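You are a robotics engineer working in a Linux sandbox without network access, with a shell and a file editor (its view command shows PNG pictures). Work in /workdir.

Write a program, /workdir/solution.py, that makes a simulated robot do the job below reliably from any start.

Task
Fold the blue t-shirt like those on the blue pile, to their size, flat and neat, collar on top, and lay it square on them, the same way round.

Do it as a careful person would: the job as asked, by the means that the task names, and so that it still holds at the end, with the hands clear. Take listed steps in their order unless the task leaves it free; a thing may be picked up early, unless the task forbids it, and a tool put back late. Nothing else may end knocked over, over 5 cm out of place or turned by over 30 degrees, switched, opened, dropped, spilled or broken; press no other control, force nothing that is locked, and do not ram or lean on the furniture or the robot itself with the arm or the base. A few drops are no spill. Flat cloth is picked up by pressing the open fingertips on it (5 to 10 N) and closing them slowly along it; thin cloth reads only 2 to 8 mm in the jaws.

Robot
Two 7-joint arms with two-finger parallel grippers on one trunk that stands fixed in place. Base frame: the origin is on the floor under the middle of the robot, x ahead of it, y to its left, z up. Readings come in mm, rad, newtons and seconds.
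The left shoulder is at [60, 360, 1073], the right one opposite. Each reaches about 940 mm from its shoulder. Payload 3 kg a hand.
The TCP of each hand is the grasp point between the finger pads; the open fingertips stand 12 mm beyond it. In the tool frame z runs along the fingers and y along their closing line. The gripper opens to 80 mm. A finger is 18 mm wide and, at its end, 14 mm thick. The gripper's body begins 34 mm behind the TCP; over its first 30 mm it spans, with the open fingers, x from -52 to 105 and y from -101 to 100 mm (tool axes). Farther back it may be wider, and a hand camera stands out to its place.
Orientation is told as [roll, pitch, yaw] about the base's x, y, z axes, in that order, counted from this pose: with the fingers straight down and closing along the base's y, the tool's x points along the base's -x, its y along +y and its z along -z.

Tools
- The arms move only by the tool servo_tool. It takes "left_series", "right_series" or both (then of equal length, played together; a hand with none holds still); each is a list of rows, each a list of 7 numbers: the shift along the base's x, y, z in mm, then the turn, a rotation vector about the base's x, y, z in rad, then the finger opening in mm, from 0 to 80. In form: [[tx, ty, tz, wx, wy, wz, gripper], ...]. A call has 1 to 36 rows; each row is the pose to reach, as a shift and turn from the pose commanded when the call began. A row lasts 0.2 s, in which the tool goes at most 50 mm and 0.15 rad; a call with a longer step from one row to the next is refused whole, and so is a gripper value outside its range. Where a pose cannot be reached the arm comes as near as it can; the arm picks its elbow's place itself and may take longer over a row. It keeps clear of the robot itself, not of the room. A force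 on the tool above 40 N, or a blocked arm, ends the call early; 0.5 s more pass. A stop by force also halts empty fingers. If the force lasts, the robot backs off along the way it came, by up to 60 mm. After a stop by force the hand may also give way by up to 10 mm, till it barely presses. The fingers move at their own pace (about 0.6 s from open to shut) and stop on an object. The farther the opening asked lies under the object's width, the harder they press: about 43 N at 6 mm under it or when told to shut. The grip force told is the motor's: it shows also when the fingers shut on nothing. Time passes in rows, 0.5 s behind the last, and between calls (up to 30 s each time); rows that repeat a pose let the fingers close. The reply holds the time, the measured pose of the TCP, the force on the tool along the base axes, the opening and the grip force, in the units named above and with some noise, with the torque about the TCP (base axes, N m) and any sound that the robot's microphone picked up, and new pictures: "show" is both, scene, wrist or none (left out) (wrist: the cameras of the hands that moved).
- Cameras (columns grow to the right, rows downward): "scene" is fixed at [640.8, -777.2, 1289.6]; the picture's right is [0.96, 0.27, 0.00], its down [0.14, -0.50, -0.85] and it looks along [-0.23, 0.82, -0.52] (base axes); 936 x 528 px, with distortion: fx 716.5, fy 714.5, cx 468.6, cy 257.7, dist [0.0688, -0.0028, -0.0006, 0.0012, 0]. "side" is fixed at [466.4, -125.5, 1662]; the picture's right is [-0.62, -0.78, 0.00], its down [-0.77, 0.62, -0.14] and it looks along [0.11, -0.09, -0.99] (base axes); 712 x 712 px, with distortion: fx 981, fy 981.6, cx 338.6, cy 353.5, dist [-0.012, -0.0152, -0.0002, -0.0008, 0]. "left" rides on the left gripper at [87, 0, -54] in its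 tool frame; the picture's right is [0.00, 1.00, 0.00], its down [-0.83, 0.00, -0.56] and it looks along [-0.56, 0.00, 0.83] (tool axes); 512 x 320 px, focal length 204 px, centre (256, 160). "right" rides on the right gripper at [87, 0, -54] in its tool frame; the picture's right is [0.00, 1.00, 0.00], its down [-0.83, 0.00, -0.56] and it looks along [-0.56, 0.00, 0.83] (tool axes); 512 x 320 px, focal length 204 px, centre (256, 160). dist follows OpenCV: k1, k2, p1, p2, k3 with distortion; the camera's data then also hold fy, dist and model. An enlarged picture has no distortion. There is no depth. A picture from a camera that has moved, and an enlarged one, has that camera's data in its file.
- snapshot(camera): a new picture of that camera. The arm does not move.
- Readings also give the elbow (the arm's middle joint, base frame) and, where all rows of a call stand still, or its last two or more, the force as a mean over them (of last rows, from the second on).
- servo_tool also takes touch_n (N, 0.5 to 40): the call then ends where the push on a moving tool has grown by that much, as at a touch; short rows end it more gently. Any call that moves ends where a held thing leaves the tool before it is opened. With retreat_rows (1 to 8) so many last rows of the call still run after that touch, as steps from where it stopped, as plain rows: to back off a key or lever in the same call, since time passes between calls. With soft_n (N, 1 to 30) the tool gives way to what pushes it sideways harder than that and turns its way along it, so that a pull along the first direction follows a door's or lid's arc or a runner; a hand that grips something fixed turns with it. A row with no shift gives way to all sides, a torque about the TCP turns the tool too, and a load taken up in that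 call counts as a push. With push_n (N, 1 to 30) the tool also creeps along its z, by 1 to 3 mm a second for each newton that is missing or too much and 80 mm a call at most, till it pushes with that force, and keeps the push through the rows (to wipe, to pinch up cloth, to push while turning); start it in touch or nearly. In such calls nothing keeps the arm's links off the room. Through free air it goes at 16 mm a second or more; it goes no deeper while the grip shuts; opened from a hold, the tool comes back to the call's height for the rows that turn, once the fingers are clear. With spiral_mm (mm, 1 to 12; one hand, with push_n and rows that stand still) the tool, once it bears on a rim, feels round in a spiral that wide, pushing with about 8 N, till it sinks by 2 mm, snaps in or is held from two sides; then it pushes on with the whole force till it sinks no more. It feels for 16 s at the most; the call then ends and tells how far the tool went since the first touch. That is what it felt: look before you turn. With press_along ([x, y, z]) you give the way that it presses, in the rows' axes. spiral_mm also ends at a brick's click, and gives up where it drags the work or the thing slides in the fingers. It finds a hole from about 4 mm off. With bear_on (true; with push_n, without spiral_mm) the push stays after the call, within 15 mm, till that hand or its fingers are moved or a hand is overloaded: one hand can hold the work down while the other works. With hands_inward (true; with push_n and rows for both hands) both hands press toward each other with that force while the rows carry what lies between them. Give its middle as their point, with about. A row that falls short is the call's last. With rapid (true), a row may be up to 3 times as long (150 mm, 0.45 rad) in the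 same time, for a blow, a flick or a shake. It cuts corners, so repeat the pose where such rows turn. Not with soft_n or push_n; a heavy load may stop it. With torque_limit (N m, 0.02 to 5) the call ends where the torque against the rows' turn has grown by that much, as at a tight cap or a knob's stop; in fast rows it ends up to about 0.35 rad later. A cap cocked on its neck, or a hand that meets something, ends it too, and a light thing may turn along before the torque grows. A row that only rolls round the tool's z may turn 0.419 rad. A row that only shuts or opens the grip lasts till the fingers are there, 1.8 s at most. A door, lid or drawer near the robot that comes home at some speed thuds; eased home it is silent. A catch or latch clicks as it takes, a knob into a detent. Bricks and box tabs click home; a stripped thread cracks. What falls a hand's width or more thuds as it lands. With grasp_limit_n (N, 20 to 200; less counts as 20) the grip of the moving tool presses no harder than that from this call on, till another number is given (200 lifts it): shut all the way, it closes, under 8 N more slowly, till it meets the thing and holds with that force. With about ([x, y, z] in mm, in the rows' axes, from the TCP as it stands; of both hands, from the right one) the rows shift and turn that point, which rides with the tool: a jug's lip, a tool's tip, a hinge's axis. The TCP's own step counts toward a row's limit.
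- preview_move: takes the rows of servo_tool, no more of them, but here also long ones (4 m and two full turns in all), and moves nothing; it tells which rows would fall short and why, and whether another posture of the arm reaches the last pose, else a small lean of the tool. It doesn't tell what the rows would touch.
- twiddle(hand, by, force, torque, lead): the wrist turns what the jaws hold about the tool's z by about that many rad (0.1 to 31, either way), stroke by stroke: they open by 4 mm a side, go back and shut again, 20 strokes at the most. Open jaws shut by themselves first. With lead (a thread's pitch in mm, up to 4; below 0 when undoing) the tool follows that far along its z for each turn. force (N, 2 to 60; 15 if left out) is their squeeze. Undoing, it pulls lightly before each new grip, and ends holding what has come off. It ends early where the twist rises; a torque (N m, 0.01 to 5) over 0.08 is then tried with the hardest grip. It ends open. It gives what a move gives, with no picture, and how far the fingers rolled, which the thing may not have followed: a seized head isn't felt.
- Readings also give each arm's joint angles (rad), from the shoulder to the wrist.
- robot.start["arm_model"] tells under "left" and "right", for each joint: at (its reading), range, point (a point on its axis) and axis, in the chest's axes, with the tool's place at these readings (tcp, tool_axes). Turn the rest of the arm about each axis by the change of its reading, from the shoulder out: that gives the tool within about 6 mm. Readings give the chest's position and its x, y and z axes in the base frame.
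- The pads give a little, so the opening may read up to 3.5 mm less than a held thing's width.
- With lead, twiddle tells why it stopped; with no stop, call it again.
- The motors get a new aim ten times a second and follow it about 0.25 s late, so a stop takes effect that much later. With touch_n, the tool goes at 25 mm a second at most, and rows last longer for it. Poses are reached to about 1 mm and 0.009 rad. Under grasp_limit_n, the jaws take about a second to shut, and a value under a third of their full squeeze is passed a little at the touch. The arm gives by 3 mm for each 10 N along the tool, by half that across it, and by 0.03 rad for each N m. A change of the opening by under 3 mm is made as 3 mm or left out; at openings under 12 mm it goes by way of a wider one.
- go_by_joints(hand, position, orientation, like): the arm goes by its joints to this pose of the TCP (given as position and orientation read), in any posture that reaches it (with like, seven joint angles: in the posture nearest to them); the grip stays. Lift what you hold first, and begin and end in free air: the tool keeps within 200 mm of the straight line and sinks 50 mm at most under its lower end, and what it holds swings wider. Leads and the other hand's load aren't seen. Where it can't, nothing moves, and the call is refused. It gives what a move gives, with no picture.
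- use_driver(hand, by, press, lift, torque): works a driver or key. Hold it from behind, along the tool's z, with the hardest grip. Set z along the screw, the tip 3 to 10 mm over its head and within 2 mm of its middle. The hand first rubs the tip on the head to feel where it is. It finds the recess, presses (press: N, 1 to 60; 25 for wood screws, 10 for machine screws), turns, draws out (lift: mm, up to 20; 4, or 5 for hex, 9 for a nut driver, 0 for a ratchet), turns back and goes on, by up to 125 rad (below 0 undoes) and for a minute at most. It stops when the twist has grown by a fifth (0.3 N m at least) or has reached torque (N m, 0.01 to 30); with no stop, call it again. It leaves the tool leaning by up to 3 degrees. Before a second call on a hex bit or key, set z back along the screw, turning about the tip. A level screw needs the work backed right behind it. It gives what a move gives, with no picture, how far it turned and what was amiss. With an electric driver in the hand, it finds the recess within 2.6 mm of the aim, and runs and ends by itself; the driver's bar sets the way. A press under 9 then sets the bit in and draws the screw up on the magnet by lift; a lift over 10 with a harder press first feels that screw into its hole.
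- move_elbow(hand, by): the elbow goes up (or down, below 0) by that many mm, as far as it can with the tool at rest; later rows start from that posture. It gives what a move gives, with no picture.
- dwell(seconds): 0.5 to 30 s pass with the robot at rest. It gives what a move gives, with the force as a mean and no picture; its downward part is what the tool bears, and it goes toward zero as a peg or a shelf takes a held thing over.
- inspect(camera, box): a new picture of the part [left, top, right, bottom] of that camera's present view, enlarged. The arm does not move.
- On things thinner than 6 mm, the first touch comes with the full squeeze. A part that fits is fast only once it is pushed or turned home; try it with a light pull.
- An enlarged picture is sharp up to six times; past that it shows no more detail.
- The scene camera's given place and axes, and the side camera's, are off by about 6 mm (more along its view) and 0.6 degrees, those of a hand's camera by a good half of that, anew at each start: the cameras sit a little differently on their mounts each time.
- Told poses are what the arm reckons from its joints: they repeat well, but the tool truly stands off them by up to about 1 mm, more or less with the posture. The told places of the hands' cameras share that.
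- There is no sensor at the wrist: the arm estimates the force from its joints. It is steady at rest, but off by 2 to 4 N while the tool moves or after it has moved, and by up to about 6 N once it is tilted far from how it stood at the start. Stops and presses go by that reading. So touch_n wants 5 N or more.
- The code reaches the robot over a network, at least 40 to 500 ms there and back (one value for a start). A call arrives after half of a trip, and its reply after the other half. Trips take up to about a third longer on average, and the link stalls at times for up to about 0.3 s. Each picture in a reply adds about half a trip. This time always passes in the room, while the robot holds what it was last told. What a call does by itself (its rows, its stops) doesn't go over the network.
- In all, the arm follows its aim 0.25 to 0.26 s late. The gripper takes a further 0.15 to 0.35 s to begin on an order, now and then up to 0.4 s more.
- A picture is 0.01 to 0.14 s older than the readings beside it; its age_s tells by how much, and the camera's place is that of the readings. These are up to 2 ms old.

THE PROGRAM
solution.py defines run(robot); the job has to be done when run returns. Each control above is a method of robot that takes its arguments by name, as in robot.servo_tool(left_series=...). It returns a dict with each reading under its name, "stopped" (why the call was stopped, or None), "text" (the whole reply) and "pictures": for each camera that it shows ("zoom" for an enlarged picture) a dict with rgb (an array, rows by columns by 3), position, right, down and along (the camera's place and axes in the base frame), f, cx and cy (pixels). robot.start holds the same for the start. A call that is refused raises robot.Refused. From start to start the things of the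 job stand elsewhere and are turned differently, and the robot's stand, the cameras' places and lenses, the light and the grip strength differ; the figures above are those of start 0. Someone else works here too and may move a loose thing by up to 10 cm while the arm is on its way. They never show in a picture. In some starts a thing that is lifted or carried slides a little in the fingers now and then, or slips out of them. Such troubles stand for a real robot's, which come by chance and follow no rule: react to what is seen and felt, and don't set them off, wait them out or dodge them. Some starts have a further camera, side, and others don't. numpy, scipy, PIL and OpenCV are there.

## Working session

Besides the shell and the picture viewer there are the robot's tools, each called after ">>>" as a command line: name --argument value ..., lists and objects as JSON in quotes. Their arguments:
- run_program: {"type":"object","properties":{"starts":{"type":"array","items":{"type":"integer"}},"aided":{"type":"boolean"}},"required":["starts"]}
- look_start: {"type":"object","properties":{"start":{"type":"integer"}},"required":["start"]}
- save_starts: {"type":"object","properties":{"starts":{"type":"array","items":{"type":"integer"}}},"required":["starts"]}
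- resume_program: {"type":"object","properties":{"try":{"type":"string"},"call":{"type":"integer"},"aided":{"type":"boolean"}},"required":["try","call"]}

Start 0 reads:
time_s: 0.0
left_position: [478.3, 82.4, 1003.8]
left_orientation: [0.0, 0.0, 0.002]
left_contact_force: [0.0, 0.0, 0.0]
left_torque: [0.0, 0.0, 0.0]
left_grip_width: 79.9
left_gripper_force: 0.0
left_joint angles: [0.48, -0.052, 0.106, 2.316, 0.007, 0.876, 0.581]
left_elbow: [114.0, 322.1, 1392.9]
right_position: [375.5, -393.3, 1009.1]
right_orientation: [0.002, 0.0, 0.0]
right_contact_force: [0.0, 0.0, 0.0]
right_torque: [0.0, 0.0, 0.0]
right_grip_width: 79.9
right_gripper_force: 0.1
right_joint angles: [-0.178, -0.672, 0.077, 2.861, 0.061, 0.953, -0.152]
right_elbow: [-68.8, -330.1, 1372.1]
chest position: [-0.1, -0.1, 1073.0]
chest axes: [[1.0, 0.0004, 0.0], [-0.0004, 1.0, 0.0], [0.0, 0.0, 1.0]]
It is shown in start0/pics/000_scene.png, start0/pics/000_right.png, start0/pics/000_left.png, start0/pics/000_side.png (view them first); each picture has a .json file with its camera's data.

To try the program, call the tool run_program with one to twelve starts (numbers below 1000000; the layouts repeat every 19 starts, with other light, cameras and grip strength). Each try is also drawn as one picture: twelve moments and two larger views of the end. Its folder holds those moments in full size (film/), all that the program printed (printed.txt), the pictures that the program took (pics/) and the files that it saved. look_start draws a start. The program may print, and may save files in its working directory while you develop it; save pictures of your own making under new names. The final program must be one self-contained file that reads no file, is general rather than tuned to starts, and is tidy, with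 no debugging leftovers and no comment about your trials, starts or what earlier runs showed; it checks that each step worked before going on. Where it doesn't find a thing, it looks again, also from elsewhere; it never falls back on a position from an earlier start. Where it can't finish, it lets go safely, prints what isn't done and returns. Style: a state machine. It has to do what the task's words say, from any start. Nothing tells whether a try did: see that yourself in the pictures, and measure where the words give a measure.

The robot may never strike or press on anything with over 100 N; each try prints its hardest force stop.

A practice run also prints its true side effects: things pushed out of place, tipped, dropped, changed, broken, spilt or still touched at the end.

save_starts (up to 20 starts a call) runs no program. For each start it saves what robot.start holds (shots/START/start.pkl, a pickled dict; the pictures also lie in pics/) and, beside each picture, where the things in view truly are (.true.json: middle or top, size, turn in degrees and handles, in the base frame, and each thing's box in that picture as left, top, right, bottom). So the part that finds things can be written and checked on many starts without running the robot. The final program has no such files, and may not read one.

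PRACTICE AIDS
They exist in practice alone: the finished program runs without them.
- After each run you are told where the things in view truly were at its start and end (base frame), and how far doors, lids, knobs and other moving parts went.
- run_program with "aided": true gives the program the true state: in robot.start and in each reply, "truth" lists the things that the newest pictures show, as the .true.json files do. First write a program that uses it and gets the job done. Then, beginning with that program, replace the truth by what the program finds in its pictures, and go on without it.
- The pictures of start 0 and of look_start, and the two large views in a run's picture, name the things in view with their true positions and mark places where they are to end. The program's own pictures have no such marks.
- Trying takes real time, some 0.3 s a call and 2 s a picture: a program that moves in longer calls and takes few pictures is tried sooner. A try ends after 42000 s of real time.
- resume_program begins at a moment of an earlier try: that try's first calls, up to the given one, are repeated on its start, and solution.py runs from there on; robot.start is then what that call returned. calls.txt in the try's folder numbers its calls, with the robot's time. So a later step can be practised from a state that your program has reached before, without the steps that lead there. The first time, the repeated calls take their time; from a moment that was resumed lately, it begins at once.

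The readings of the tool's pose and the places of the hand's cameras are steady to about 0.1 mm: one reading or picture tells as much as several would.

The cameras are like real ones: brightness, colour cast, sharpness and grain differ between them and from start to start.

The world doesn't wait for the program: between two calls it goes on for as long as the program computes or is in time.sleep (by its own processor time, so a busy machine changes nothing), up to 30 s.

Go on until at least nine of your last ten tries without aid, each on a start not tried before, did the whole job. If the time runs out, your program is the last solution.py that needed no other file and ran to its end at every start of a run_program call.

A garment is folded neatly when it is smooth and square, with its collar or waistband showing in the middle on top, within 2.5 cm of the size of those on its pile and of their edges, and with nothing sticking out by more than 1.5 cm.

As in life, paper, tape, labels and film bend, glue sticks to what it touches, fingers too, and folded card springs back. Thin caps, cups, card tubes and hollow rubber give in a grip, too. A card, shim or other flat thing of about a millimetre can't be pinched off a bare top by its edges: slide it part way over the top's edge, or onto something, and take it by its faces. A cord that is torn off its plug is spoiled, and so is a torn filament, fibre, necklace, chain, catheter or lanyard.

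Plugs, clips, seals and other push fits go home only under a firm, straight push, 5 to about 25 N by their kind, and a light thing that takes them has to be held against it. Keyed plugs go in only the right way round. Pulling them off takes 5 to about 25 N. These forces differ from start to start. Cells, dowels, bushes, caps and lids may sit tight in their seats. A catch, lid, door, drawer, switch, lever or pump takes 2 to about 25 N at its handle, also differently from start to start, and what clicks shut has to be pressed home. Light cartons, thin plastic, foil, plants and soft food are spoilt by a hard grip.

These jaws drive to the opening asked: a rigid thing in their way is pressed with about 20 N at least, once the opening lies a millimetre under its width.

```bash
cd /workdir; ls -laR . | head -60; cat start0/pics/*.json; nproc; free -g; python3 -V; pip list 2>/dev/null
```

```text
.:
total 16
drwxr-xr-x  4 agent agent 4096 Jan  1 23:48 .
drwxr-xr-x 22 root  root  4096 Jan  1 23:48 ..
drwxr-xr-x  2 agent agent 4096 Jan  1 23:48 pics
drwxr-xr-x  3 agent agent 4096 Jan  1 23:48 start0

./pics:
total 8
drwxr-xr-x 2 agent agent 4096 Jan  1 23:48 .
drwxr-xr-x 4 agent agent 4096 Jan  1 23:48 ..

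./start0:
total 12
drwxr-xr-x 3 agent agent 4096 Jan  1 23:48 .
drwxr-xr-x 4 agent agent 4096 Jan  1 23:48 ..
drwxr-xr-x 2 agent agent 4096 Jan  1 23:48 pics

./start0/pics:
total 1912
drwxr-xr-x 2 agent agent   4096 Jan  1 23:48 .
drwxr-xr-x 3 agent agent   4096 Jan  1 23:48 ..
-rw-r--r-- 1 agent agent    193 Jan  1  1970 000_left.json
-rw-r--r-- 1 agent agent 210617 Jan  1  1970 000_left.png
-rw-r--r-- 1 agent agent    193 Jan  1  1970 000_right.json
-rw-r--r-- 1 agent agent 247627 Jan  1  1970 000_right.png
-rw-r--r-- 1 agent agent    274 Jan  1  1970 000_scene.json
-rw-r--r-- 1 agent agent 685615 Jan  1  1970 000_scene.png
-rw-r--r-- 1 agent agent    278 Jan  1  1970 000_side.json
-rw-r--r-- 1 agent agent 779032 Jan  1  1970 000_side.png
{"position": [391.4, 83.4, 1056.4], "right": [-0.0007, 1.0, -0.0003], "down": [0.8256, 0.0007, 0.5642], "along": [0.5642, 0.0002, -0.8256], "f": 204.0, "cx": 256.0, "cy": 160.0, "age_s": 0.053}{"position": [289.0, -392.7, 1063.2], "right": [0.0005, 1.0, 0.0005], "down": [0.8259, -0.0008, 0.5638], "along": [0.5638, 0.0002, -0.8259], "f": 204.0, "cx": 256.0, "cy": 160.0, "age_s": 0.04}{"position": [640.8, -777.2, 1289.6], "right": [0.9617, 0.274, 0.0], "down": [0.1433, -0.5032, -0.8522], "along": [-0.2335, 0.8196, -0.5232], "f": 716.5, "cx": 468.6, "cy": 257.7, "fy": 714.5, "dist": [0.0688, -0.0028, -0.0006, 0.0012, 0], "model": "radial", "age_s": 0.041}{"position": [466.4, -125.5, 1662.0], "right": [-0.6231, -0.7821, 0.0], "down": [-0.7746, 0.6171, -0.1386], "along": [0.1084, -0.0863, -0.9904], "f": 981.0, "cx": 338.6, "cy": 353.5, "fy": 981.6, "dist": [-0.012, -0.0152, -0.0002, -0.0008, 0], "model": "radial", "age_s": 0.048}2
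               total        used        free      shared  buff/cache   available
Mem:               3           0           3           0           0           3
Swap:              0           0           0
Python 3.13.15
```

View /workdir/start0/pics/000_scene.png

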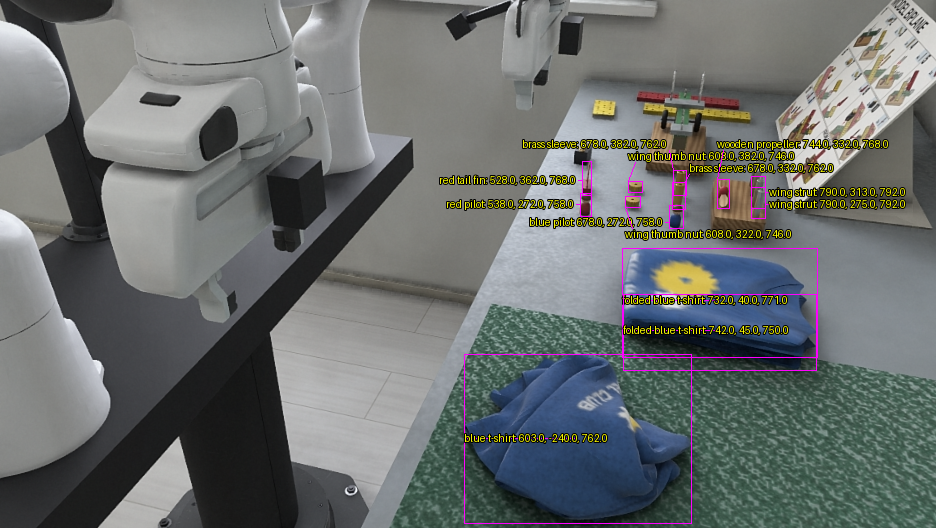

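View /workdir/start0/pics/000_side.png

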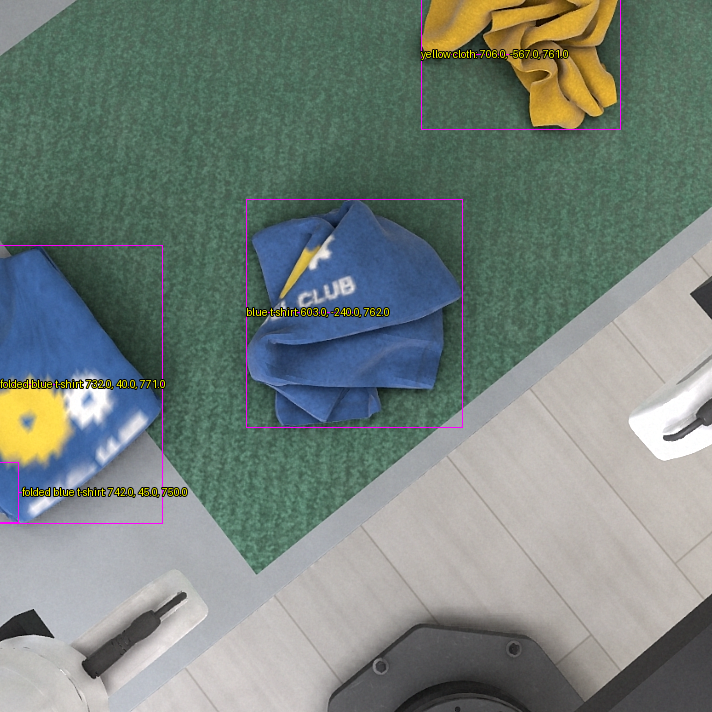

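View /workdir/start0/pics/000_left.png

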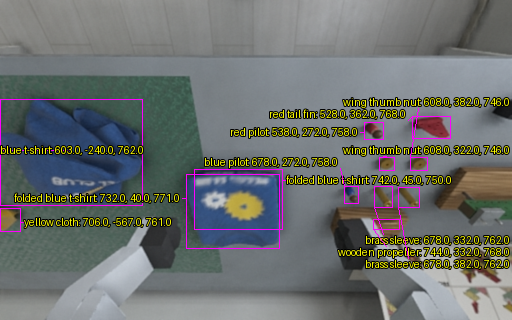

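View /workdir/start0/pics/000_right.png

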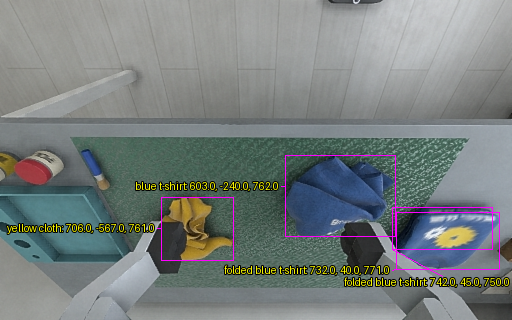

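>>> save_starts --starts '[0,1,2,3,4,5,6,7,8,9,10,11,12,13,14,15,16,17,18]'

```text
shots/0: start.pkl, pics/000_scene.true.json, pics/000_right.true.json, pics/000_left.true.json, pics/000_side.true.json
shots/1: start.pkl, pics/000_scene.true.json, pics/000_right.true.json, pics/000_left.true.json, pics/000_side.true.json
shots/2: start.pkl, pics/000_scene.true.json, pics/000_right.true.json, pics/000_left.true.json, pics/000_side.true.json
shots/3: start.pkl, pics/000_scene.true.json, pics/000_right.true.json, pics/000_left.true.json, pics/000_side.true.json
shots/4: start.pkl, pics/000_scene.true.json, pics/000_right.true.json, pics/000_left.true.json, pics/000_side.true.json
shots/5: start.pkl, pics/000_scene.true.json, pics/000_right.true.json, pics/000_left.true.json, pics/000_side.true.json
shots/6: start.pkl, pics/000_scene.true.json, pics/000_right.true.json, pics/000_left.true.json, pics/000_side.true.json
shots/7: start.pkl, pics/000_scene.true.json, pics/000_right.true.json, pics/000_left.true.json, pics/000_side.true.json
shots/8: start.pkl, pics/000_scene.true.json, pics/000_right.true.json, pics/000_left.true.json, pics/000_side.true.json
shots/9: start.pkl, pics/000_scene.true.json, pics/000_right.true.json, pics/000_left.true.json, pics/000_side.true.json
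shots/10: start.pkl, pics/000_scene.true.json, pics/000_right.true.json, pics/000_left.true.json, pics/000_side.true.json
shots/11: start.pkl, pics/000_scene.true.json, pics/000_right.true.json, pics/000_left.true.json, pics/000_side.true.json
shots/12: start.pkl, pics/000_scene.true.json, pics/000_right.true.json, pics/000_left.true.json, pics/000_side.true.json
shots/13: start.pkl, pics/000_scene.true.json, pics/000_right.true.json, pics/000_left.true.json, pics/000_side.true.json
shots/14: start.pkl, pics/000_scene.true.json, pics/000_right.true.json, pics/000_left.true.json, pics/000_side.true.json
shots/15: start.pkl, pics/000_scene.true.json, pics/000_right.true.json, pics/000_left.true.json, pics/000_side.true.json
shots/16: start.pkl, pics/000_scene.true.json, pics/000_right.true.json, pics/000_left.true.json, pics/000_side.true.json
shots/17: start.pkl, pics/000_scene.true.json, pics/000_right.true.json, pics/000_left.true.json, pics/000_side.true.json
shots/18: start.pkl, pics/000_scene.true.json, pics/000_right.true.json, pics/000_left.true.json, pics/000_side.true.json
```

>>> look_start --start 1

```text
time_s: 0.0
left_position: [485.7, 11.6, 1091.2]
left_orientation: [-0.002, 0.0, 0.003]
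left_contact_force: [0.0, 0.0, 0.0]
left_torque: [0.0, 0.0, 0.0]
left_grip_width: 80.0
left_gripper_force: 0.2
left_joint angles: [0.546, -0.007, 0.14, 2.025, 0.002, 1.122, 0.689]
left_elbow: [122.0, 309.2, 1389.9]
right_position: [476.0, -362.9, 1048.0]
right_orientation: [0.0, 0.0, 0.0]
right_contact_force: [0.0, 0.0, 0.0]
right_torque: [0.0, 0.0, 0.0]
right_grip_width: 80.0
right_gripper_force: 0.1
right_joint angles: [-0.024, -0.372, 0.017, 2.525, 0.007, 0.99, -0.014]
right_elbow: [22.0, -357.9, 1397.0]
chest position: [0.0, -0.1, 1073.1]
chest axes: [[1.0, 0.0004, 0.0], [-0.0004, 1.0, 0.0], [0.0, 0.0, 1.0]]
pictures: runs/002_start1/pics/000_scene.png, runs/002_start1/pics/000_right.png, runs/002_start1/pics/000_left.png, runs/002_start1/pics/000_side.png
```

```bash
cd /workdir; ls shots/0 shots/0/pics; cat shots/0/pics/000_side.true.json; echo; python3 -c "
import pickle
d=pickle.load(open('shots/0/start.pkl','rb'))
for k,v in d.items():
    if k=='pictures':
        for c,p in v.items(): print(c,{a:(b.shape if hasattr(b,'shape') and a=='rgb' else b) for a,b in p.items()})
    else: print(k,v)
"
python3 - <<'E'
import json,glob
for s in range(19):
    seen={}
    for f in glob.glob(f'shots/{s}/pics/*.true.json'):
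        d=json.load(open(f))
        L=d if isinstance(d,list) else d.get('things',d)
        for t in L:
            if 'shirt' in t['name'] or 'cloth' in t['name']:
                seen[json.dumps({k:v for k,v in t.items() if k!='box'})]=1
    print(s)
    for k in seen: print('  ',k)
E
```

```text
shots/0:
pics
start.pkl

shots/0/pics:
000_left.json
000_left.png
000_left.true.json
000_right.json
000_right.png
000_right.true.json
000_scene.json
000_scene.png
000_scene.true.json
000_side.json
000_side.png
000_side.true.json
{"time_s": 0.0, "things": [{"name": "blue t-shirt", "centre": [603.0, -240.0, 762.0], "corners": [[491.0, -255.0, 755.0], [604.0, -335.0, 757.0], [710.0, -211.0, 750.0], [550.0, -122.0, 745.0]], "top_z": 805.0, "own_corners": [[551.0, -262.0, 743.0], [607.0, -234.0, 742.0], [634.0, -303.0, 741.0], [561.0, -124.0, 742.0]], "lies_open": 0.22, "neck": [649.0, -206.0, 742.0], "box": [246, 199, 462, 427]}, {"name": "red pilot", "centre": [538.0, 272.0, 758.0], "size": [17.0, 17.0, 36.0], "yaw": -90.0, "tilt": 0, "foot_top_z": [740.0, 775.0]}, {"name": "folded blue t-shirt", "centre": [732.0, 40.0, 771.0], "size": [189.0, 229.0, 21.0], "yaw": -88.0, "tilt": 0, "foot_top_z": [761.0, 782.0], "box": [-39, 245, 162, 523]}, {"name": "folded blue t-shirt", "centre": [742.0, 45.0, 750.0], "size": [189.0, 229.0, 21.0], "yaw": -91.0, "tilt": 0, "foot_top_z": [738.0, 762.0], "box": [-39, 462, 18, 522]}, {"name": "blue pilot", "centre": [678.0, 272.0, 758.0], "size": [17.0, 17.0, 36.0], "yaw": -90.0, "tilt": 0, "foot_top_z": [740.0, 775.0]}, {"name": "wing thumb nut", "centre": [608.0, 322.0, 746.0], "size": [23.0, 23.0, 12.0], "yaw": -90.0, "tilt": 0, "foot_top_z": [740.0, 752.0]}, {"name": "red tail fin", "centre": [528.0, 362.0, 768.0], "size": [38.0, 14.0, 56.0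], "yaw": -82.0, "tilt": 0, "foot_top_z": [740.0, 796.0]}, {"name": "brass sleeve", "centre": [678.0, 332.0, 762.0], "size": [14.0, 14.0, 44.0], "yaw": -90.0, "tilt": 0, "foot_top_z": [740.0, 784.0]}, {"name": "wing thumb nut", "centre": [608.0, 382.0, 746.0], "size": [23.0, 23.0, 12.0], "yaw": -90.0, "tilt": 0, "foot_top_z": [740.0, 752.0]}, {"name": "wing strut", "centre": [790.0, 275.0, 792.0], "size": [10.0, 10.0, 58.0], "yaw": -90.0, "tilt": 0, "foot_top_z": [763.0, 821.0]}, {"name": "wooden propeller", "centre": [744.0, 332.0, 768.0], "size": [100.0, 14.0, 44.0], "yaw": -90.0, "tilt": 0, "foot_top_z": [746.0, 790.0]}, {"name": "brass sleeve", "centre": [678.0, 382.0, 762.0], "size": [14.0, 14.0, 44.0], "yaw": -90.0, "tilt": 0, "foot_top_z": [740.0, 784.0]}, {"name": "wing strut", "centre": [790.0, 313.0, 792.0], "size": [10.0, 10.0, 58.0], "yaw": -90.0, "tilt": 0, "foot_top_z": [763.0, 821.0]}, {"name": "yellow cloth", "centre": [706.0, -567.0, 761.0], "corners": [[602.0, -526.0, 743.0], [688.0, -645.0, 779.0], [829.0, -617.0, 750.0], [762.0, -461.0, 755.0]], "top_z": 805.0, "own_corners": [[640.0, -506.0, 741.0], [594.0, -568.0, 761.0], [812.0, -644.0, 743.0], [751.0, -455.0, 743.0]], "lies_open": 0.24, "box": [421, -24, 620, 129]}]}
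stopped None
text time_s: 0.0
left_position: [478.3, 82.4, 1003.8]
left_orientation: [0.0, 0.0, 0.002]
left_contact_force: [0.0, 0.0, 0.0]
left_torque: [0.0, 0.0, 0.0]
left_grip_width: 79.9
left_gripper_force: 0.0
left_joint angles: [0.48, -0.052, 0.106, 2.316, 0.007, 0.876, 0.581]
left_elbow: [114.0, 322.1, 1392.9]
right_position: [375.5, -393.3, 1009.1]
right_orientation: [0.002, 0.0, 0.0]
right_contact_force: [0.0, 0.0, 0.0]
right_torque: [0.0, 0.0, 0.0]
right_grip_width: 79.9
right_gripper_force: 0.1
right_joint angles: [-0.178, -0.672, 0.077, 2.861, 0.061, 0.953, -0.152]
right_elbow: [-68.8, -330.1, 1372.1]
chest position: [-0.1, -0.1, 1073.0]
chest axes: [[1.0, 0.0004, 0.0], [-0.0004, 1.0, 0.0], [0.0, 0.0, 1.0]]
time_s 0.0
left_position [478.3, 82.4, 1003.8]
left_orientation [0.0, 0.0, 0.002]
left_contact_force [0.0, 0.0, 0.0]
left_torque [0.0, 0.0, 0.0]
left_grip_width 79.9
left_gripper_force 0.0
left_joint angles [0.48, -0.052, 0.106, 2.316, 0.007, 0.876, 0.581]
left_elbow [114.0, 322.1, 1392.9]
right_position [375.5, -393.3, 1009.1]
right_orientation [0.002, 0.0, 0.0]
right_contact_force [0.0, 0.0, 0.0]
right_torque [0.0, 0.0, 0.0]
right_grip_width 79.9
right_gripper_force 0.1
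right_joint angles [-0.178, -0.672, 0.077, 2.861, 0.061, 0.953, -0.152]
right_elbow [-68.8, -330.1, 1372.1]
chest position [-0.1, -0.1, 1073.0]
chest axes [[1.0, 0.0004, 0.0], [-0.0004, 1.0, 0.0], [0.0, 0.0, 1.0]]
scene {'position': array([ 640.8, -777.2, 1289.6]), 'right': array([0.9617, 0.274 , 0.    ]), 'down': array([ 0.1433, -0.5032, -0.8522]), 'along': array([-0.2335,  0.8196, -0.5232]), 'f': 716.5, 'cx': 468.6, 'cy': 257.7, 'fy': 714.5, 'dist': array([ 0.0688, -0.0028, -0.0006,  0.0012,  0.    ]), 'model': 'radial', 'age_s': 0.041, 'rgb': (528, 936, 3)}
right {'position': array([ 289. , -392.7, 1063.2]), 'right': array([5.e-04, 1.e+00, 5.e-04]), 'down': array([ 8.259e-01, -8.000e-04,  5.638e-01]), 'along': array([ 5.638e-01,  2.000e-04, -8.259e-01]), 'f': 204.0, 'cx': 256.0, 'cy': 160.0, 'age_s': 0.04, 'rgb': (320, 512, 3)}
left {'position': array([ 391.4,   83.4, 1056.4]), 'right': array([-7.e-04,  1.e+00, -3.e-04]), 'down': array([8.256e-01, 7.000e-04, 5.642e-01]), 'along': array([ 5.642e-01,  2.000e-04, -8.256e-01]), 'f': 204.0, 'cx': 256.0, 'cy': 160.0, 'age_s': 0.053, 'rgb': (320, 512, 3)}
side {'position': array([ 466.4, -125.5, 1662. ]), 'right': array([-0.6231, -0.7821,  0.    ]), 'down': array([-0.7746,  0.6171, -0.1386]), 'along': array([ 0.1084, -0.0863, -0.9904]), 'f': 981.0, 'cx': 338.6, 'cy': 353.5, 'fy': 981.6, 'dist': array([-0.012 , -0.0152, -0.0002, -0.0008,  0.    ]), 'model': 'radial', 'age_s': 0.048, 'rgb': (712, 712, 3)}
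arm_model {'left': {'at': [0.47979, -0.05236, 0.10594, 2.3164, 0.00733, 0.87668, 0.58154], 'range': [[-2.86234, 2.86234], [-1.72788, 1.72788], [-2.86234, 2.86234], [0.10472, 3.03687], [-2.86234, 2.86234], [-0.57596, 3.12414], [-3.64774, 2.07694]], 'point': [[60.0, 360.0, 0.0], [60.0, 360.0, 0.0], [45.4, 367.6, 315.6], [114.0, 322.1, 319.9], [404.6, 130.6, 137.8], [404.6, 130.6, 137.8], [478.2, 82.2, 30.8]], 'axis': [[0.0, 0.0, -1.0], [0.4616, 0.8871, 0.0], [0.0464, -0.0241, -0.9986], [0.5527, 0.8334, 0.0055], [-0.6428, 0.422, 0.6393], [0.5488, 0.836, -0.0001], [-0.0003, 0.0004, 1.0]], 'slides': [False, False, False, False, False, False, False], 'tcp': [478.2, 82.2, -69.2], 'tool_axes': [[-1.0, -0.0007, -0.0003], [-0.0007, 1.0, -0.0004], [0.0003, -0.0004, -1.0]]}, 'right': {'at': [-0.17855, -0.67125, 0.07767, 2.85972, 0.06056, 0.95243, -0.15272], 'range': [[-2.86234, 2.86234], [-1.72788, 1.72788], [-2.86234, 2.86234], [0.10472, 3.03687], [-2.86234, 2.86234], [-0.57596, 3.12414], [-3.64774, 2.07694]], 'point': [[60.0, -360.0, 0.0], [60.0, -360.0, 0.0], [-133.4, -325.1, 247.4], [-68.9, -330.2, 298.6], [288.3, -380.1, 143.1], [288.3, -380.1, 143.1], [375.3, -393.3, 36.1]], 'axis': [[0.0, 0.0, 1.0], [0.1777, 0.9841, 0.0], [-0.6121, 0.1105, 0.783], [0.1174, 0.9919, -0.0482], [0.8055, -0.1235, -0.5796], [0.1524, 0.9883, 0.0011], [0.0003, 0.0011, -1.0]], 'slides': [False, False, False, False, False, False, False], 'tcp': [375.3, -393.2, -63.9], 'tool_axes': [[-1.0, 0.0003, -0.0003], [0.0003, 1.0, 0.0011], [0.0003, 0.0011, -1.0]]}}
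0
   {"name": "blue t-shirt", "centre": [603.0, -240.0, 762.0], "corners": [[491.0, -255.0, 755.0], [604.0, -335.0, 757.0], [710.0, -211.0, 750.0], [550.0, -122.0, 745.0]], "top_z": 805.0, "own_corners": [[551.0, -262.0, 743.0], [607.0, -234.0, 742.0], [634.0, -303.0, 741.0], [561.0, -124.0, 742.0]], "lies_open": 0.22, "neck": [649.0, -206.0, 742.0]}
   {"name": "folded blue t-shirt", "centre": [732.0, 40.0, 771.0], "size": [189.0, 229.0, 21.0], "yaw": -88.0, "tilt": 0, "foot_top_z": [761.0, 782.0]}
   {"name": "folded blue t-shirt", "centre": [742.0, 45.0, 750.0], "size": [189.0, 229.0, 21.0], "yaw": -91.0, "tilt": 0, "foot_top_z": [738.0, 762.0]}
   {"name": "yellow cloth", "centre": [706.0, -567.0, 761.0], "corners": [[602.0, -526.0, 743.0], [688.0, -645.0, 779.0], [829.0, -617.0, 750.0], [762.0, -461.0, 755.0]], "top_z": 805.0, "own_corners": [[640.0, -506.0, 741.0], [594.0, -568.0, 761.0], [812.0, -644.0, 743.0], [751.0, -455.0, 743.0]], "lies_open": 0.24}
1
   {"name": "blue t-shirt", "centre": [570.0, -127.0, 762.0], "corners": [[458.0, -130.0, 755.0], [561.0, -222.0, 756.0], [680.0, -110.0, 750.0], [531.0, -4.0, 745.0]], "top_z": 805.0, "own_corners": [[517.0, -144.0, 743.0], [575.0, -122.0, 742.0], [595.0, -193.0, 741.0], [542.0, -7.0, 741.0]], "lies_open": 0.22, "neck": [621.0, -98.0, 742.0]}
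   {"name": "yellow cloth", "centre": [606.0, -517.0, 761.0], "corners": [[502.0, -476.0, 743.0], [588.0, -595.0, 779.0], [728.0, -567.0, 750.0], [662.0, -411.0, 755.0]], "top_z": 805.0, "own_corners": [[540.0, -456.0, 741.0], [494.0, -518.0, 761.0], [712.0, -594.0, 743.0], [651.0, -405.0, 743.0]], "lies_open": 0.24}
   {"name": "folded blue t-shirt", "centre": [610.0, 154.0, 771.0], "size": [189.0, 229.0, 21.0], "yaw": -74.0, "tilt": 0, "foot_top_z": [761.0, 782.0]}
   {"name": "folded blue t-shirt", "centre": [620.0, 165.0, 750.0], "size": [189.0, 229.0, 21.0], "yaw": -76.0, "tilt": 0, "foot_top_z": [738.0, 762.0]}
2
   {"name": "blue t-shirt", "centre": [562.0, 8.0, 762.0], "corners": [[450.0, -2.0, 755.0], [559.0, -87.0, 756.0], [670.0, 32.0, 750.0], [515.0, 128.0, 745.0]], "top_z": 805.0, "own_corners": [[510.0, -12.0, 743.0], [567.0, 13.0, 742.0], [590.0, -56.0, 741.0], [526.0, 126.0, 742.0]], "lies_open": 0.22, "neck": [610.0, 40.0, 742.0]}
   {"name": "folded blue t-shirt", "centre": [685.0, 255.0, 771.0], "size": [189.0, 229.0, 21.0], "yaw": -111.0, "tilt": 0, "foot_top_z": [761.0, 782.0]}
   {"name": "folded blue t-shirt", "centre": [694.0, 259.0, 750.0], "size": [189.0, 229.0, 21.0], "yaw": -114.0, "tilt": 0, "foot_top_z": [738.0, 762.0]}
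   {"name": "yellow cloth", "centre": [656.0, -367.0, 761.0], "corners": [[552.0, -326.0, 743.0], [638.0, -445.0, 779.0], [778.0, -417.0, 750.0], [712.0, -261.0, 755.0]], "top_z": 805.0, "own_corners": [[590.0, -306.0, 741.0], [544.0, -368.0, 761.0], [762.0, -444.0, 743.0], [701.0, -255.0, 743.0]], "lies_open": 0.24}
3
   {"name": "blue t-shirt", "centre": [614.0, -239.0, 762.0], "corners": [[514.0, -289.0, 755.0], [646.0, -329.0, 756.0], [706.0, -177.0, 750.0], [526.0, -145.0, 745.0]], "top_z": 805.0, "own_corners": [[573.0, -277.0, 743.0], [616.0, -232.0, 742.0], [664.0, -288.0, 741.0], [537.0, -143.0, 741.0]], "lies_open": 0.22, "neck": [647.0, -192.0, 742.0]}
   {"name": "folded blue t-shirt", "centre": [492.0, 58.0, 771.0], "size": [189.0, 229.0, 21.0], "yaw": -90.0, "tilt": 0, "foot_top_z": [761.0, 782.0]}
   {"name": "folded blue t-shirt", "centre": [502.0, 61.0, 750.0], "size": [189.0, 229.0, 21.0], "yaw": -93.0, "tilt": 0, "foot_top_z": [738.0, 762.0]}
   {"name": "yellow cloth", "centre": [606.0, -617.0, 761.0], "corners": [[503.0, -576.0, 743.0], [588.0, -695.0, 779.0], [729.0, -667.0, 750.0], [662.0, -511.0, 755.0]], "top_z": 805.0, "own_corners": [[540.0, -556.0, 741.0], [494.0, -618.0, 761.0], [712.0, -694.0, 743.0], [651.0, -505.0, 743.0]], "lies_open": 0.24}
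4
   {"name": "blue t-shirt", "centre": [628.0, -112.0, 762.0], "corners": [[535.0, -174.0, 755.0], [671.0, -197.0, 756.0], [712.0, -39.0, 750.0], [529.0, -30.0, 745.0]], "top_z": 805.0, "own_corners": [[592.0, -155.0, 743.0], [629.0, -105.0, 742.0], [684.0, -155.0, 741.0], [540.0, -26.0, 741.0]], "lies_open": 0.22, "neck": [655.0, -61.0, 742.0]}
   {"name": "folded blue t-shirt", "centre": [589.0, 157.0, 771.0], "size": [189.0, 229.0, 21.0], "yaw": -79.0, "tilt": 0, "foot_top_z": [761.0, 782.0]}
   {"name": "folded blue t-shirt", "centre": [600.0, 169.0, 750.0], "size": [189.0, 229.0, 21.0], "yaw": -81.0, "tilt": 0, "foot_top_z": [738.0, 762.0]}
   {"name": "yellow cloth", "centre": [656.0, -467.0, 761.0], "corners": [[552.0, -426.0, 743.0], [638.0, -545.0, 779.0], [778.0, -517.0, 750.0], [712.0, -361.0, 755.0]], "top_z": 805.0, "own_corners": [[590.0, -406.0, 741.0], [544.0, -468.0, 761.0], [762.0, -544.0, 743.0], [701.0, -355.0, 743.0]], "lies_open": 0.24}
5
   {"name": "blue t-shirt", "centre": [550.0, -214.0, 762.0], "corners": [[438.0, -210.0, 755.0], [535.0, -308.0, 756.0], [660.0, -204.0, 750.0], [517.0, -90.0, 745.0]], "top_z": 805.0, "own_corners": [[496.0, -228.0, 743.0], [555.0, -209.0, 742.0], [570.0, -281.0, 741.0], [528.0, -93.0, 742.0]], "lies_open": 0.22, "neck": [601.0, -189.0, 742.0]}
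   {"name": "folded blue t-shirt", "centre": [516.0, 126.0, 771.0], "size": [189.0, 229.0, 21.0], "yaw": -110.0, "tilt": 0, "foot_top_z": [761.0, 782.0]}
   {"name": "folded blue t-shirt", "centre": [525.0, 129.0, 750.0], "size": [189.0, 229.0, 21.0], "yaw": -113.0, "tilt": 0, "foot_top_z": [738.0, 762.0]}
   {"name": "yellow cloth", "centre": [605.0, -517.0, 761.0], "corners": [[502.0, -476.0, 743.0], [588.0, -595.0, 779.0], [728.0, -567.0, 750.0], [662.0, -411.0, 755.0]], "top_z": 805.0, "own_corners": [[540.0, -456.0, 741.0], [494.0, -518.0, 761.0], [712.0, -594.0, 743.0], [651.0, -406.0, 743.0]], "lies_open": 0.24}
6
   {"name": "blue t-shirt", "centre": [505.0, 0.0, 762.0], "corners": [[394.0, 15.0, 755.0], [481.0, -92.0, 756.0], [616.0, 0.0, 750.0], [484.0, 127.0, 745.0]], "top_z": 805.0, "own_corners": [[450.0, -8.0, 743.0], [510.0, 4.0, 742.0], [519.0, -69.0, 741.0], [495.0, 123.0, 741.0]], "lies_open": 0.22, "neck": [559.0, 21.0, 742.0]}
   {"name": "yellow cloth", "centre": [556.0, -367.0, 761.0], "corners": [[452.0, -326.0, 743.0], [538.0, -445.0, 779.0], [678.0, -417.0, 750.0], [612.0, -261.0, 755.0]], "top_z": 805.0, "own_corners": [[490.0, -306.0, 741.0], [444.0, -368.0, 761.0], [662.0, -444.0, 743.0], [601.0, -255.0, 743.0]], "lies_open": 0.24}
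   {"name": "folded blue t-shirt", "centre": [579.0, 271.0, 771.0], "size": [189.0, 229.0, 21.0], "yaw": -62.0, "tilt": 0, "foot_top_z": [761.0, 782.0]}
   {"name": "folded blue t-shirt", "centre": [585.0, 276.0, 750.0], "size": [189.0, 229.0, 21.0], "yaw": -64.0, "tilt": 0, "foot_top_z": [738.0, 762.0]}
7
   {"name": "blue t-shirt", "centre": [636.0, -189.0, 762.0], "corners": [[529.0, -221.0, 755.0], [653.0, -282.0, 756.0], [737.0, -143.0, 750.0], [565.0, -81.0, 745.0]], "top_z": 805.0, "own_corners": [[589.0, -219.0, 743.0], [639.0, -182.0, 742.0], [677.0, -245.0, 741.0], [577.0, -81.0, 742.0]], "lies_open": 0.22, "neck": [677.0, -147.0, 742.0]}
   {"name": "folded blue t-shirt", "centre": [703.0, 115.0, 771.0], "size": [189.0, 229.0, 21.0], "yaw": -75.0, "tilt": 0, "foot_top_z": [761.0, 782.0]}
   {"name": "folded blue t-shirt", "centre": [713.0, 128.0, 750.0], "size": [189.0, 229.0, 21.0], "yaw": -78.0, "tilt": 0, "foot_top_z": [738.0, 762.0]}
   {"name": "yellow cloth", "centre": [656.0, -567.0, 761.0], "corners": [[552.0, -526.0, 743.0], [638.0, -645.0, 779.0], [779.0, -617.0, 750.0], [712.0, -461.0, 755.0]], "top_z": 805.0, "own_corners": [[590.0, -506.0, 741.0], [544.0, -568.0, 761.0], [762.0, -644.0, 743.0], [701.0, -455.0, 743.0]], "lies_open": 0.24}
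8
   {"name": "blue t-shirt", "centre": [568.0, -89.0, 762.0], "corners": [[465.0, -134.0, 755.0], [595.0, -181.0, 756.0], [664.0, -32.0, 750.0], [486.0, 10.0, 745.0]], "top_z": 805.0, "own_corners": [[525.0, -124.0, 743.0], [571.0, -83.0, 742.0], [616.0, -141.0, 741.0], [497.0, 11.0, 742.0]], "lies_open": 0.22, "neck": [604.0, -44.0, 742.0]}
   {"name": "folded blue t-shirt", "centre": [525.0, 198.0, 771.0], "size": [189.0, 229.0, 21.0], "yaw": -86.0, "tilt": 0, "foot_top_z": [761.0, 782.0]}
   {"name": "folded blue t-shirt", "centre": [537.0, 204.0, 750.0], "size": [189.0, 229.0, 21.0], "yaw": -89.0, "tilt": 0, "foot_top_z": [738.0, 762.0]}
   {"name": "yellow cloth", "centre": [606.0, -417.0, 761.0], "corners": [[502.0, -376.0, 743.0], [588.0, -495.0, 779.0], [728.0, -467.0, 750.0], [662.0, -311.0, 755.0]], "top_z": 805.0, "own_corners": [[540.0, -356.0, 741.0], [494.0, -418.0, 761.0], [712.0, -494.0, 743.0], [651.0, -305.0, 743.0]], "lies_open": 0.24}
9
   {"name": "blue t-shirt", "centre": [538.0, 11.0, 762.0], "corners": [[428.0, -10.0, 755.0], [545.0, -84.0, 756.0], [643.0, 46.0, 750.0], [479.0, 125.0, 745.0]], "top_z": 805.0, "own_corners": [[488.0, -14.0, 743.0], [542.0, 17.0, 742.0], [573.0, -50.0, 741.0], [490.0, 125.0, 742.0]], "lies_open": 0.22, "neck": [583.0, 48.0, 742.0]}
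   {"name": "folded blue t-shirt", "centre": [628.0, 299.0, 771.0], "size": [189.0, 229.0, 21.0], "yaw": -63.0, "tilt": 0, "foot_top_z": [761.0, 782.0]}
   {"name": "yellow cloth", "centre": [605.0, -317.0, 761.0], "corners": [[502.0, -276.0, 743.0], [588.0, -395.0, 779.0], [728.0, -367.0, 750.0], [662.0, -211.0, 755.0]], "top_z": 805.0, "own_corners": [[540.0, -256.0, 741.0], [494.0, -318.0, 761.0], [712.0, -394.0, 743.0], [651.0, -205.0, 743.0]], "lies_open": 0.24}
   {"name": "folded blue t-shirt", "centre": [635.0, 304.0, 750.0], "size": [189.0, 229.0, 21.0], "yaw": -66.0, "tilt": 0, "foot_top_z": [738.0, 762.0]}
10
   {"name": "blue t-shirt", "centre": [611.0, -176.0, 762.0], "corners": [[507.0, -218.0, 755.0], [635.0, -268.0, 756.0], [708.0, -122.0, 750.0], [531.0, -75.0, 745.0]], "top_z": 805.0, "own_corners": [[567.0, -210.0, 743.0], [614.0, -170.0, 742.0], [657.0, -230.0, 741.0], [543.0, -74.0, 742.0]], "lies_open": 0.22, "neck": [648.0, -132.0, 742.0]}
   {"name": "folded blue t-shirt", "centre": [736.0, 150.0, 771.0], "size": [189.0, 229.0, 21.0], "yaw": -118.0, "tilt": 0, "foot_top_z": [761.0, 782.0]}
   {"name": "folded blue t-shirt", "centre": [745.0, 154.0, 750.0], "size": [189.0, 229.0, 21.0], "yaw": -120.0, "tilt": 0, "foot_top_z": [738.0, 762.0]}
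11
   {"name": "blue t-shirt", "centre": [623.0, -250.0, 762.0], "corners": [[513.0, -269.0, 755.0], [628.0, -345.0, 756.0], [729.0, -217.0, 750.0], [566.0, -134.0, 745.0]], "top_z": 805.0, "own_corners": [[573.0, -274.0, 743.0], [627.0, -244.0, 742.0], [657.0, -312.0, 741.0], [578.0, -136.0, 742.0]], "lies_open": 0.22, "neck": [668.0, -214.0, 742.0]}
   {"name": "folded blue t-shirt", "centre": [634.0, 96.0, 771.0], "size": [189.0, 229.0, 21.0], "yaw": -94.0, "tilt": 0, "foot_top_z": [761.0, 782.0]}
   {"name": "folded blue t-shirt", "centre": [644.0, 95.0, 750.0], "size": [189.0, 229.0, 21.0], "yaw": -97.0, "tilt": 0, "foot_top_z": [738.0, 762.0]}
12
   {"name": "blue t-shirt", "centre": [718.0, -219.0, 762.0], "corners": [[606.0, -216.0, 755.0], [703.0, -313.0, 757.0], [828.0, -209.0, 750.0], [685.0, -95.0, 745.0]], "top_z": 805.0, "own_corners": [[664.0, -233.0, 743.0], [723.0, -214.0, 742.0], [738.0, -286.0, 741.0], [696.0, -98.0, 742.0]], "lies_open": 0.22, "neck": [769.0, -193.0, 742.0]}
   {"name": "folded blue t-shirt", "centre": [743.0, 154.0, 771.0], "size": [189.0, 229.0, 21.0], "yaw": -65.0, "tilt": 0, "foot_top_z": [761.0, 782.0]}
   {"name": "folded blue t-shirt", "centre": [750.0, 160.0, 750.0], "size": [189.0, 229.0, 21.0], "yaw": -68.0, "tilt": 0, "foot_top_z": [738.0, 762.0]}
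   {"name": "yellow cloth", "centre": [755.0, -517.0, 761.0], "corners": [[652.0, -476.0, 743.0], [738.0, -595.0, 779.0], [878.0, -567.0, 750.0], [812.0, -411.0, 755.0]], "top_z": 805.0, "own_corners": [[690.0, -456.0, 741.0], [644.0, -518.0, 761.0], [862.0, -594.0, 743.0], [801.0, -406.0, 743.0]], "lies_open": 0.24}
13
   {"name": "blue t-shirt", "centre": [658.0, -213.0, 762.0], "corners": [[546.0, -220.0, 755.0], [652.0, -308.0, 756.0], [767.0, -192.0, 750.0], [614.0, -92.0, 745.0]], "top_z": 805.0, "own_corners": [[605.0, -231.0, 743.0], [662.0, -208.0, 742.0], [685.0, -278.0, 741.0], [625.0, -94.0, 742.0]], "lies_open": 0.22, "neck": [707.0, -182.0, 742.0]}
   {"name": "folded blue t-shirt", "centre": [533.0, 159.0, 771.0], "size": [189.0, 229.0, 21.0], "yaw": -83.0, "tilt": 0, "foot_top_z": [761.0, 782.0]}
   {"name": "folded blue t-shirt", "centre": [545.0, 168.0, 750.0], "size": [189.0, 229.0, 21.0], "yaw": -86.0, "tilt": 0, "foot_top_z": [738.0, 762.0]}
   {"name": "yellow cloth", "centre": [656.0, -517.0, 761.0], "corners": [[552.0, -476.0, 743.0], [638.0, -595.0, 779.0], [778.0, -567.0, 750.0], [712.0, -411.0, 755.0]], "top_z": 805.0, "own_corners": [[590.0, -456.0, 741.0], [544.0, -518.0, 761.0], [762.0, -594.0, 743.0], [701.0, -405.0, 743.0]], "lies_open": 0.24}
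14
   {"name": "blue t-shirt", "centre": [475.0, 61.0, 762.0], "corners": [[365.0, 39.0, 755.0], [483.0, -34.0, 756.0], [580.0, 97.0, 750.0], [415.0, 175.0, 745.0]], "top_z": 805.0, "own_corners": [[426.0, 36.0, 743.0], [479.0, 67.0, 742.0], [511.0, 1.0, 741.0], [426.0, 174.0, 741.0]], "lies_open": 0.22, "neck": [519.0, 98.0, 742.0]}
   {"name": "folded blue t-shirt", "centre": [386.0, 326.0, 771.0], "size": [189.0, 229.0, 21.0], "yaw": -98.0, "tilt": 0, "foot_top_z": [761.0, 782.0]}
   {"name": "folded blue t-shirt", "centre": [396.0, 322.0, 750.0], "size": [189.0, 229.0, 21.0], "yaw": -101.0, "tilt": 0, "foot_top_z": [738.0, 762.0]}
   {"name": "yellow cloth", "centre": [505.0, -317.0, 761.0], "corners": [[402.0, -276.0, 743.0], [488.0, -395.0, 779.0], [628.0, -367.0, 750.0], [562.0, -211.0, 755.0]], "top_z": 805.0, "own_corners": [[440.0, -256.0, 741.0], [394.0, -318.0, 761.0], [612.0, -394.0, 743.0], [551.0, -205.0, 743.0]], "lies_open": 0.24}
15
   {"name": "blue t-shirt", "centre": [469.0, 26.0, 762.0], "corners": [[370.0, -26.0, 755.0], [503.0, -63.0, 756.0], [560.0, 90.0, 750.0], [379.0, 118.0, 745.0]], "top_z": 805.0, "own_corners": [[429.0, -12.0, 743.0], [471.0, 33.0, 742.0], [520.0, -22.0, 741.0], [390.0, 121.0, 741.0]], "lies_open": 0.22, "neck": [501.0, 74.0, 742.0]}
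   {"name": "folded blue t-shirt", "centre": [473.0, 300.0, 771.0], "size": [189.0, 229.0, 21.0], "yaw": -90.0, "tilt": 0, "foot_top_z": [761.0, 782.0]}
   {"name": "folded blue t-shirt", "centre": [483.0, 303.0, 750.0], "size": [189.0, 229.0, 21.0], "yaw": -92.0, "tilt": 0, "foot_top_z": [738.0, 762.0]}
   {"name": "yellow cloth", "centre": [505.0, -317.0, 761.0], "corners": [[402.0, -276.0, 743.0], [488.0, -395.0, 779.0], [628.0, -367.0, 750.0], [562.0, -211.0, 755.0]], "top_z": 805.0, "own_corners": [[440.0, -256.0, 741.0], [394.0, -318.0, 761.0], [612.0, -394.0, 743.0], [551.0, -205.0, 743.0]], "lies_open": 0.24}
16
   {"name": "blue t-shirt", "centre": [583.0, -279.0, 762.0], "corners": [[476.0, -310.0, 755.0], [599.0, -373.0, 756.0], [685.0, -234.0, 750.0], [513.0, -170.0, 745.0]], "top_z": 805.0, "own_corners": [[536.0, -308.0, 743.0], [586.0, -272.0, 742.0], [624.0, -336.0, 741.0], [525.0, -170.0, 742.0]], "lies_open": 0.22, "neck": [624.0, -238.0, 742.0]}
   {"name": "folded blue t-shirt", "centre": [534.0, -9.0, 771.0], "size": [189.0, 229.0, 21.0], "yaw": -112.0, "tilt": 0, "foot_top_z": [761.0, 782.0]}
   {"name": "folded blue t-shirt", "centre": [544.0, -5.0, 750.0], "size": [189.0, 229.0, 21.0], "yaw": -115.0, "tilt": 0, "foot_top_z": [738.0, 762.0]}
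17
   {"name": "blue t-shirt", "centre": [636.0, -92.0, 762.0], "corners": [[524.0, -93.0, 755.0], [626.0, -187.0, 756.0], [746.0, -76.0, 750.0], [598.0, 31.0, 745.0]], "top_z": 805.0, "own_corners": [[583.0, -108.0, 743.0], [641.0, -87.0, 742.0], [660.0, -158.0, 741.0], [609.0, 28.0, 741.0]], "lies_open": 0.22, "neck": [687.0, -64.0, 742.0]}
   {"name": "folded blue t-shirt", "centre": [743.0, 128.0, 771.0], "size": [189.0, 229.0, 21.0], "yaw": -81.0, "tilt": 0, "foot_top_z": [761.0, 782.0]}
   {"name": "folded blue t-shirt", "centre": [754.0, 139.0, 750.0], "size": [189.0, 229.0, 21.0], "yaw": -84.0, "tilt": 0, "foot_top_z": [738.0, 762.0]}
   {"name": "yellow cloth", "centre": [706.0, -467.0, 761.0], "corners": [[602.0, -426.0, 743.0], [688.0, -545.0, 779.0], [828.0, -517.0, 750.0], [762.0, -361.0, 755.0]], "top_z": 805.0, "own_corners": [[640.0, -406.0, 741.0], [594.0, -468.0, 761.0], [812.0, -544.0, 743.0], [751.0, -355.0, 743.0]], "lies_open": 0.24}
18
   {"name": "blue t-shirt", "centre": [452.0, 21.0, 762.0], "corners": [[341.0, 7.0, 755.0], [453.0, -74.0, 756.0], [560.0, 49.0, 750.0], [401.0, 139.0, 745.0]], "top_z": 805.0, "own_corners": [[401.0, -1.0, 743.0], [457.0, 27.0, 742.0], [483.0, -42.0, 741.0], [412.0, 137.0, 741.0]], "lies_open": 0.22, "neck": [499.0, 54.0, 742.0]}
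   {"name": "folded blue t-shirt", "centre": [480.0, 290.0, 771.0], "size": [189.0, 229.0, 21.0], "yaw": -95.0, "tilt": 0, "foot_top_z": [761.0, 782.0]}
   {"name": "folded blue t-shirt", "centre": [490.0, 288.0, 750.0], "size": [189.0, 229.0, 21.0], "yaw": -98.0, "tilt": 0, "foot_top_z": [738.0, 762.0]}
   {"name": "yellow cloth", "centre": [556.0, -367.0, 761.0], "corners": [[452.0, -326.0, 743.0], [538.0, -445.0, 779.0], [678.0, -417.0, 750.0], [612.0, -261.0, 755.0]], "top_z": 805.0, "own_corners": [[490.0, -306.0, 741.0], [444.0, -368.0, 761.0], [662.0, -444.0, 743.0], [601.0, -255.0, 743.0]], "lies_open": 0.24}
```

```bash
cd /workdir; mkdir -p v; python3 - <<'E'
from PIL import Image, ImageDraw
for cam,sz,nc in (('scene',(468,264),4),('side',(356,356),5),('left',(460,288),4),('right',(460,288),4)):
    nr=(19+nc-1)//nc
    M=Image.new('RGB',(sz[0]*nc,sz[1]*nr))
    for s in range(19):
        im=Image.open(f'shots/{s}/pics/000_{cam}.png').convert('RGB').resize(sz)
        ImageDraw.Draw(im).text((4,4),str(s),fill=(255,0,0),font_size=20)
        M.paste(im,((s%nc)*sz[0],(s//nc)*sz[1]))
    M.save(f'v/all_{cam}.jpg',quality=88)
E
python3 -c "
import importlib
for m in 'numpy scipy cv2 PIL sklearn skimage torch numba matplotlib mujoco jax'.split():
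    try: print(m, importlib.import_module(m).__version__)
    except Exception as e: print(m,'no')
"; which gcc g++ cc clang tcc rustc go
```

```text
numpy 2.3.5
scipy 1.16.1
cv2 4.12.0
PIL 12.3.0
sklearn no
skimage no
torch no
numba no
matplotlib no
mujoco 3.10.0
jax nowhich: no gcc in (/usr/local/sbin:/usr/local/bin:/usr/sbin:/usr/bin:/sbin:/bin)
which: no g++ in (/usr/local/sbin:/usr/local/bin:/usr/sbin:/usr/bin:/sbin:/bin)
which: no cc in (/usr/local/sbin:/usr/local/bin:/usr/sbin:/usr/bin:/sbin:/bin)
which: no clang in (/usr/local/sbin:/usr/local/bin:/usr/sbin:/usr/bin:/sbin:/bin)
which: no tcc in (/usr/local/sbin:/usr/local/bin:/usr/sbin:/usr/bin:/sbin:/bin)
which: no rustc in (/usr/local/sbin:/usr/local/bin:/usr/sbin:/usr/bin:/sbin:/bin)
which: no go in (/usr/local/sbin:/usr/local/bin:/usr/sbin:/usr/bin:/sbin:/bin)
```

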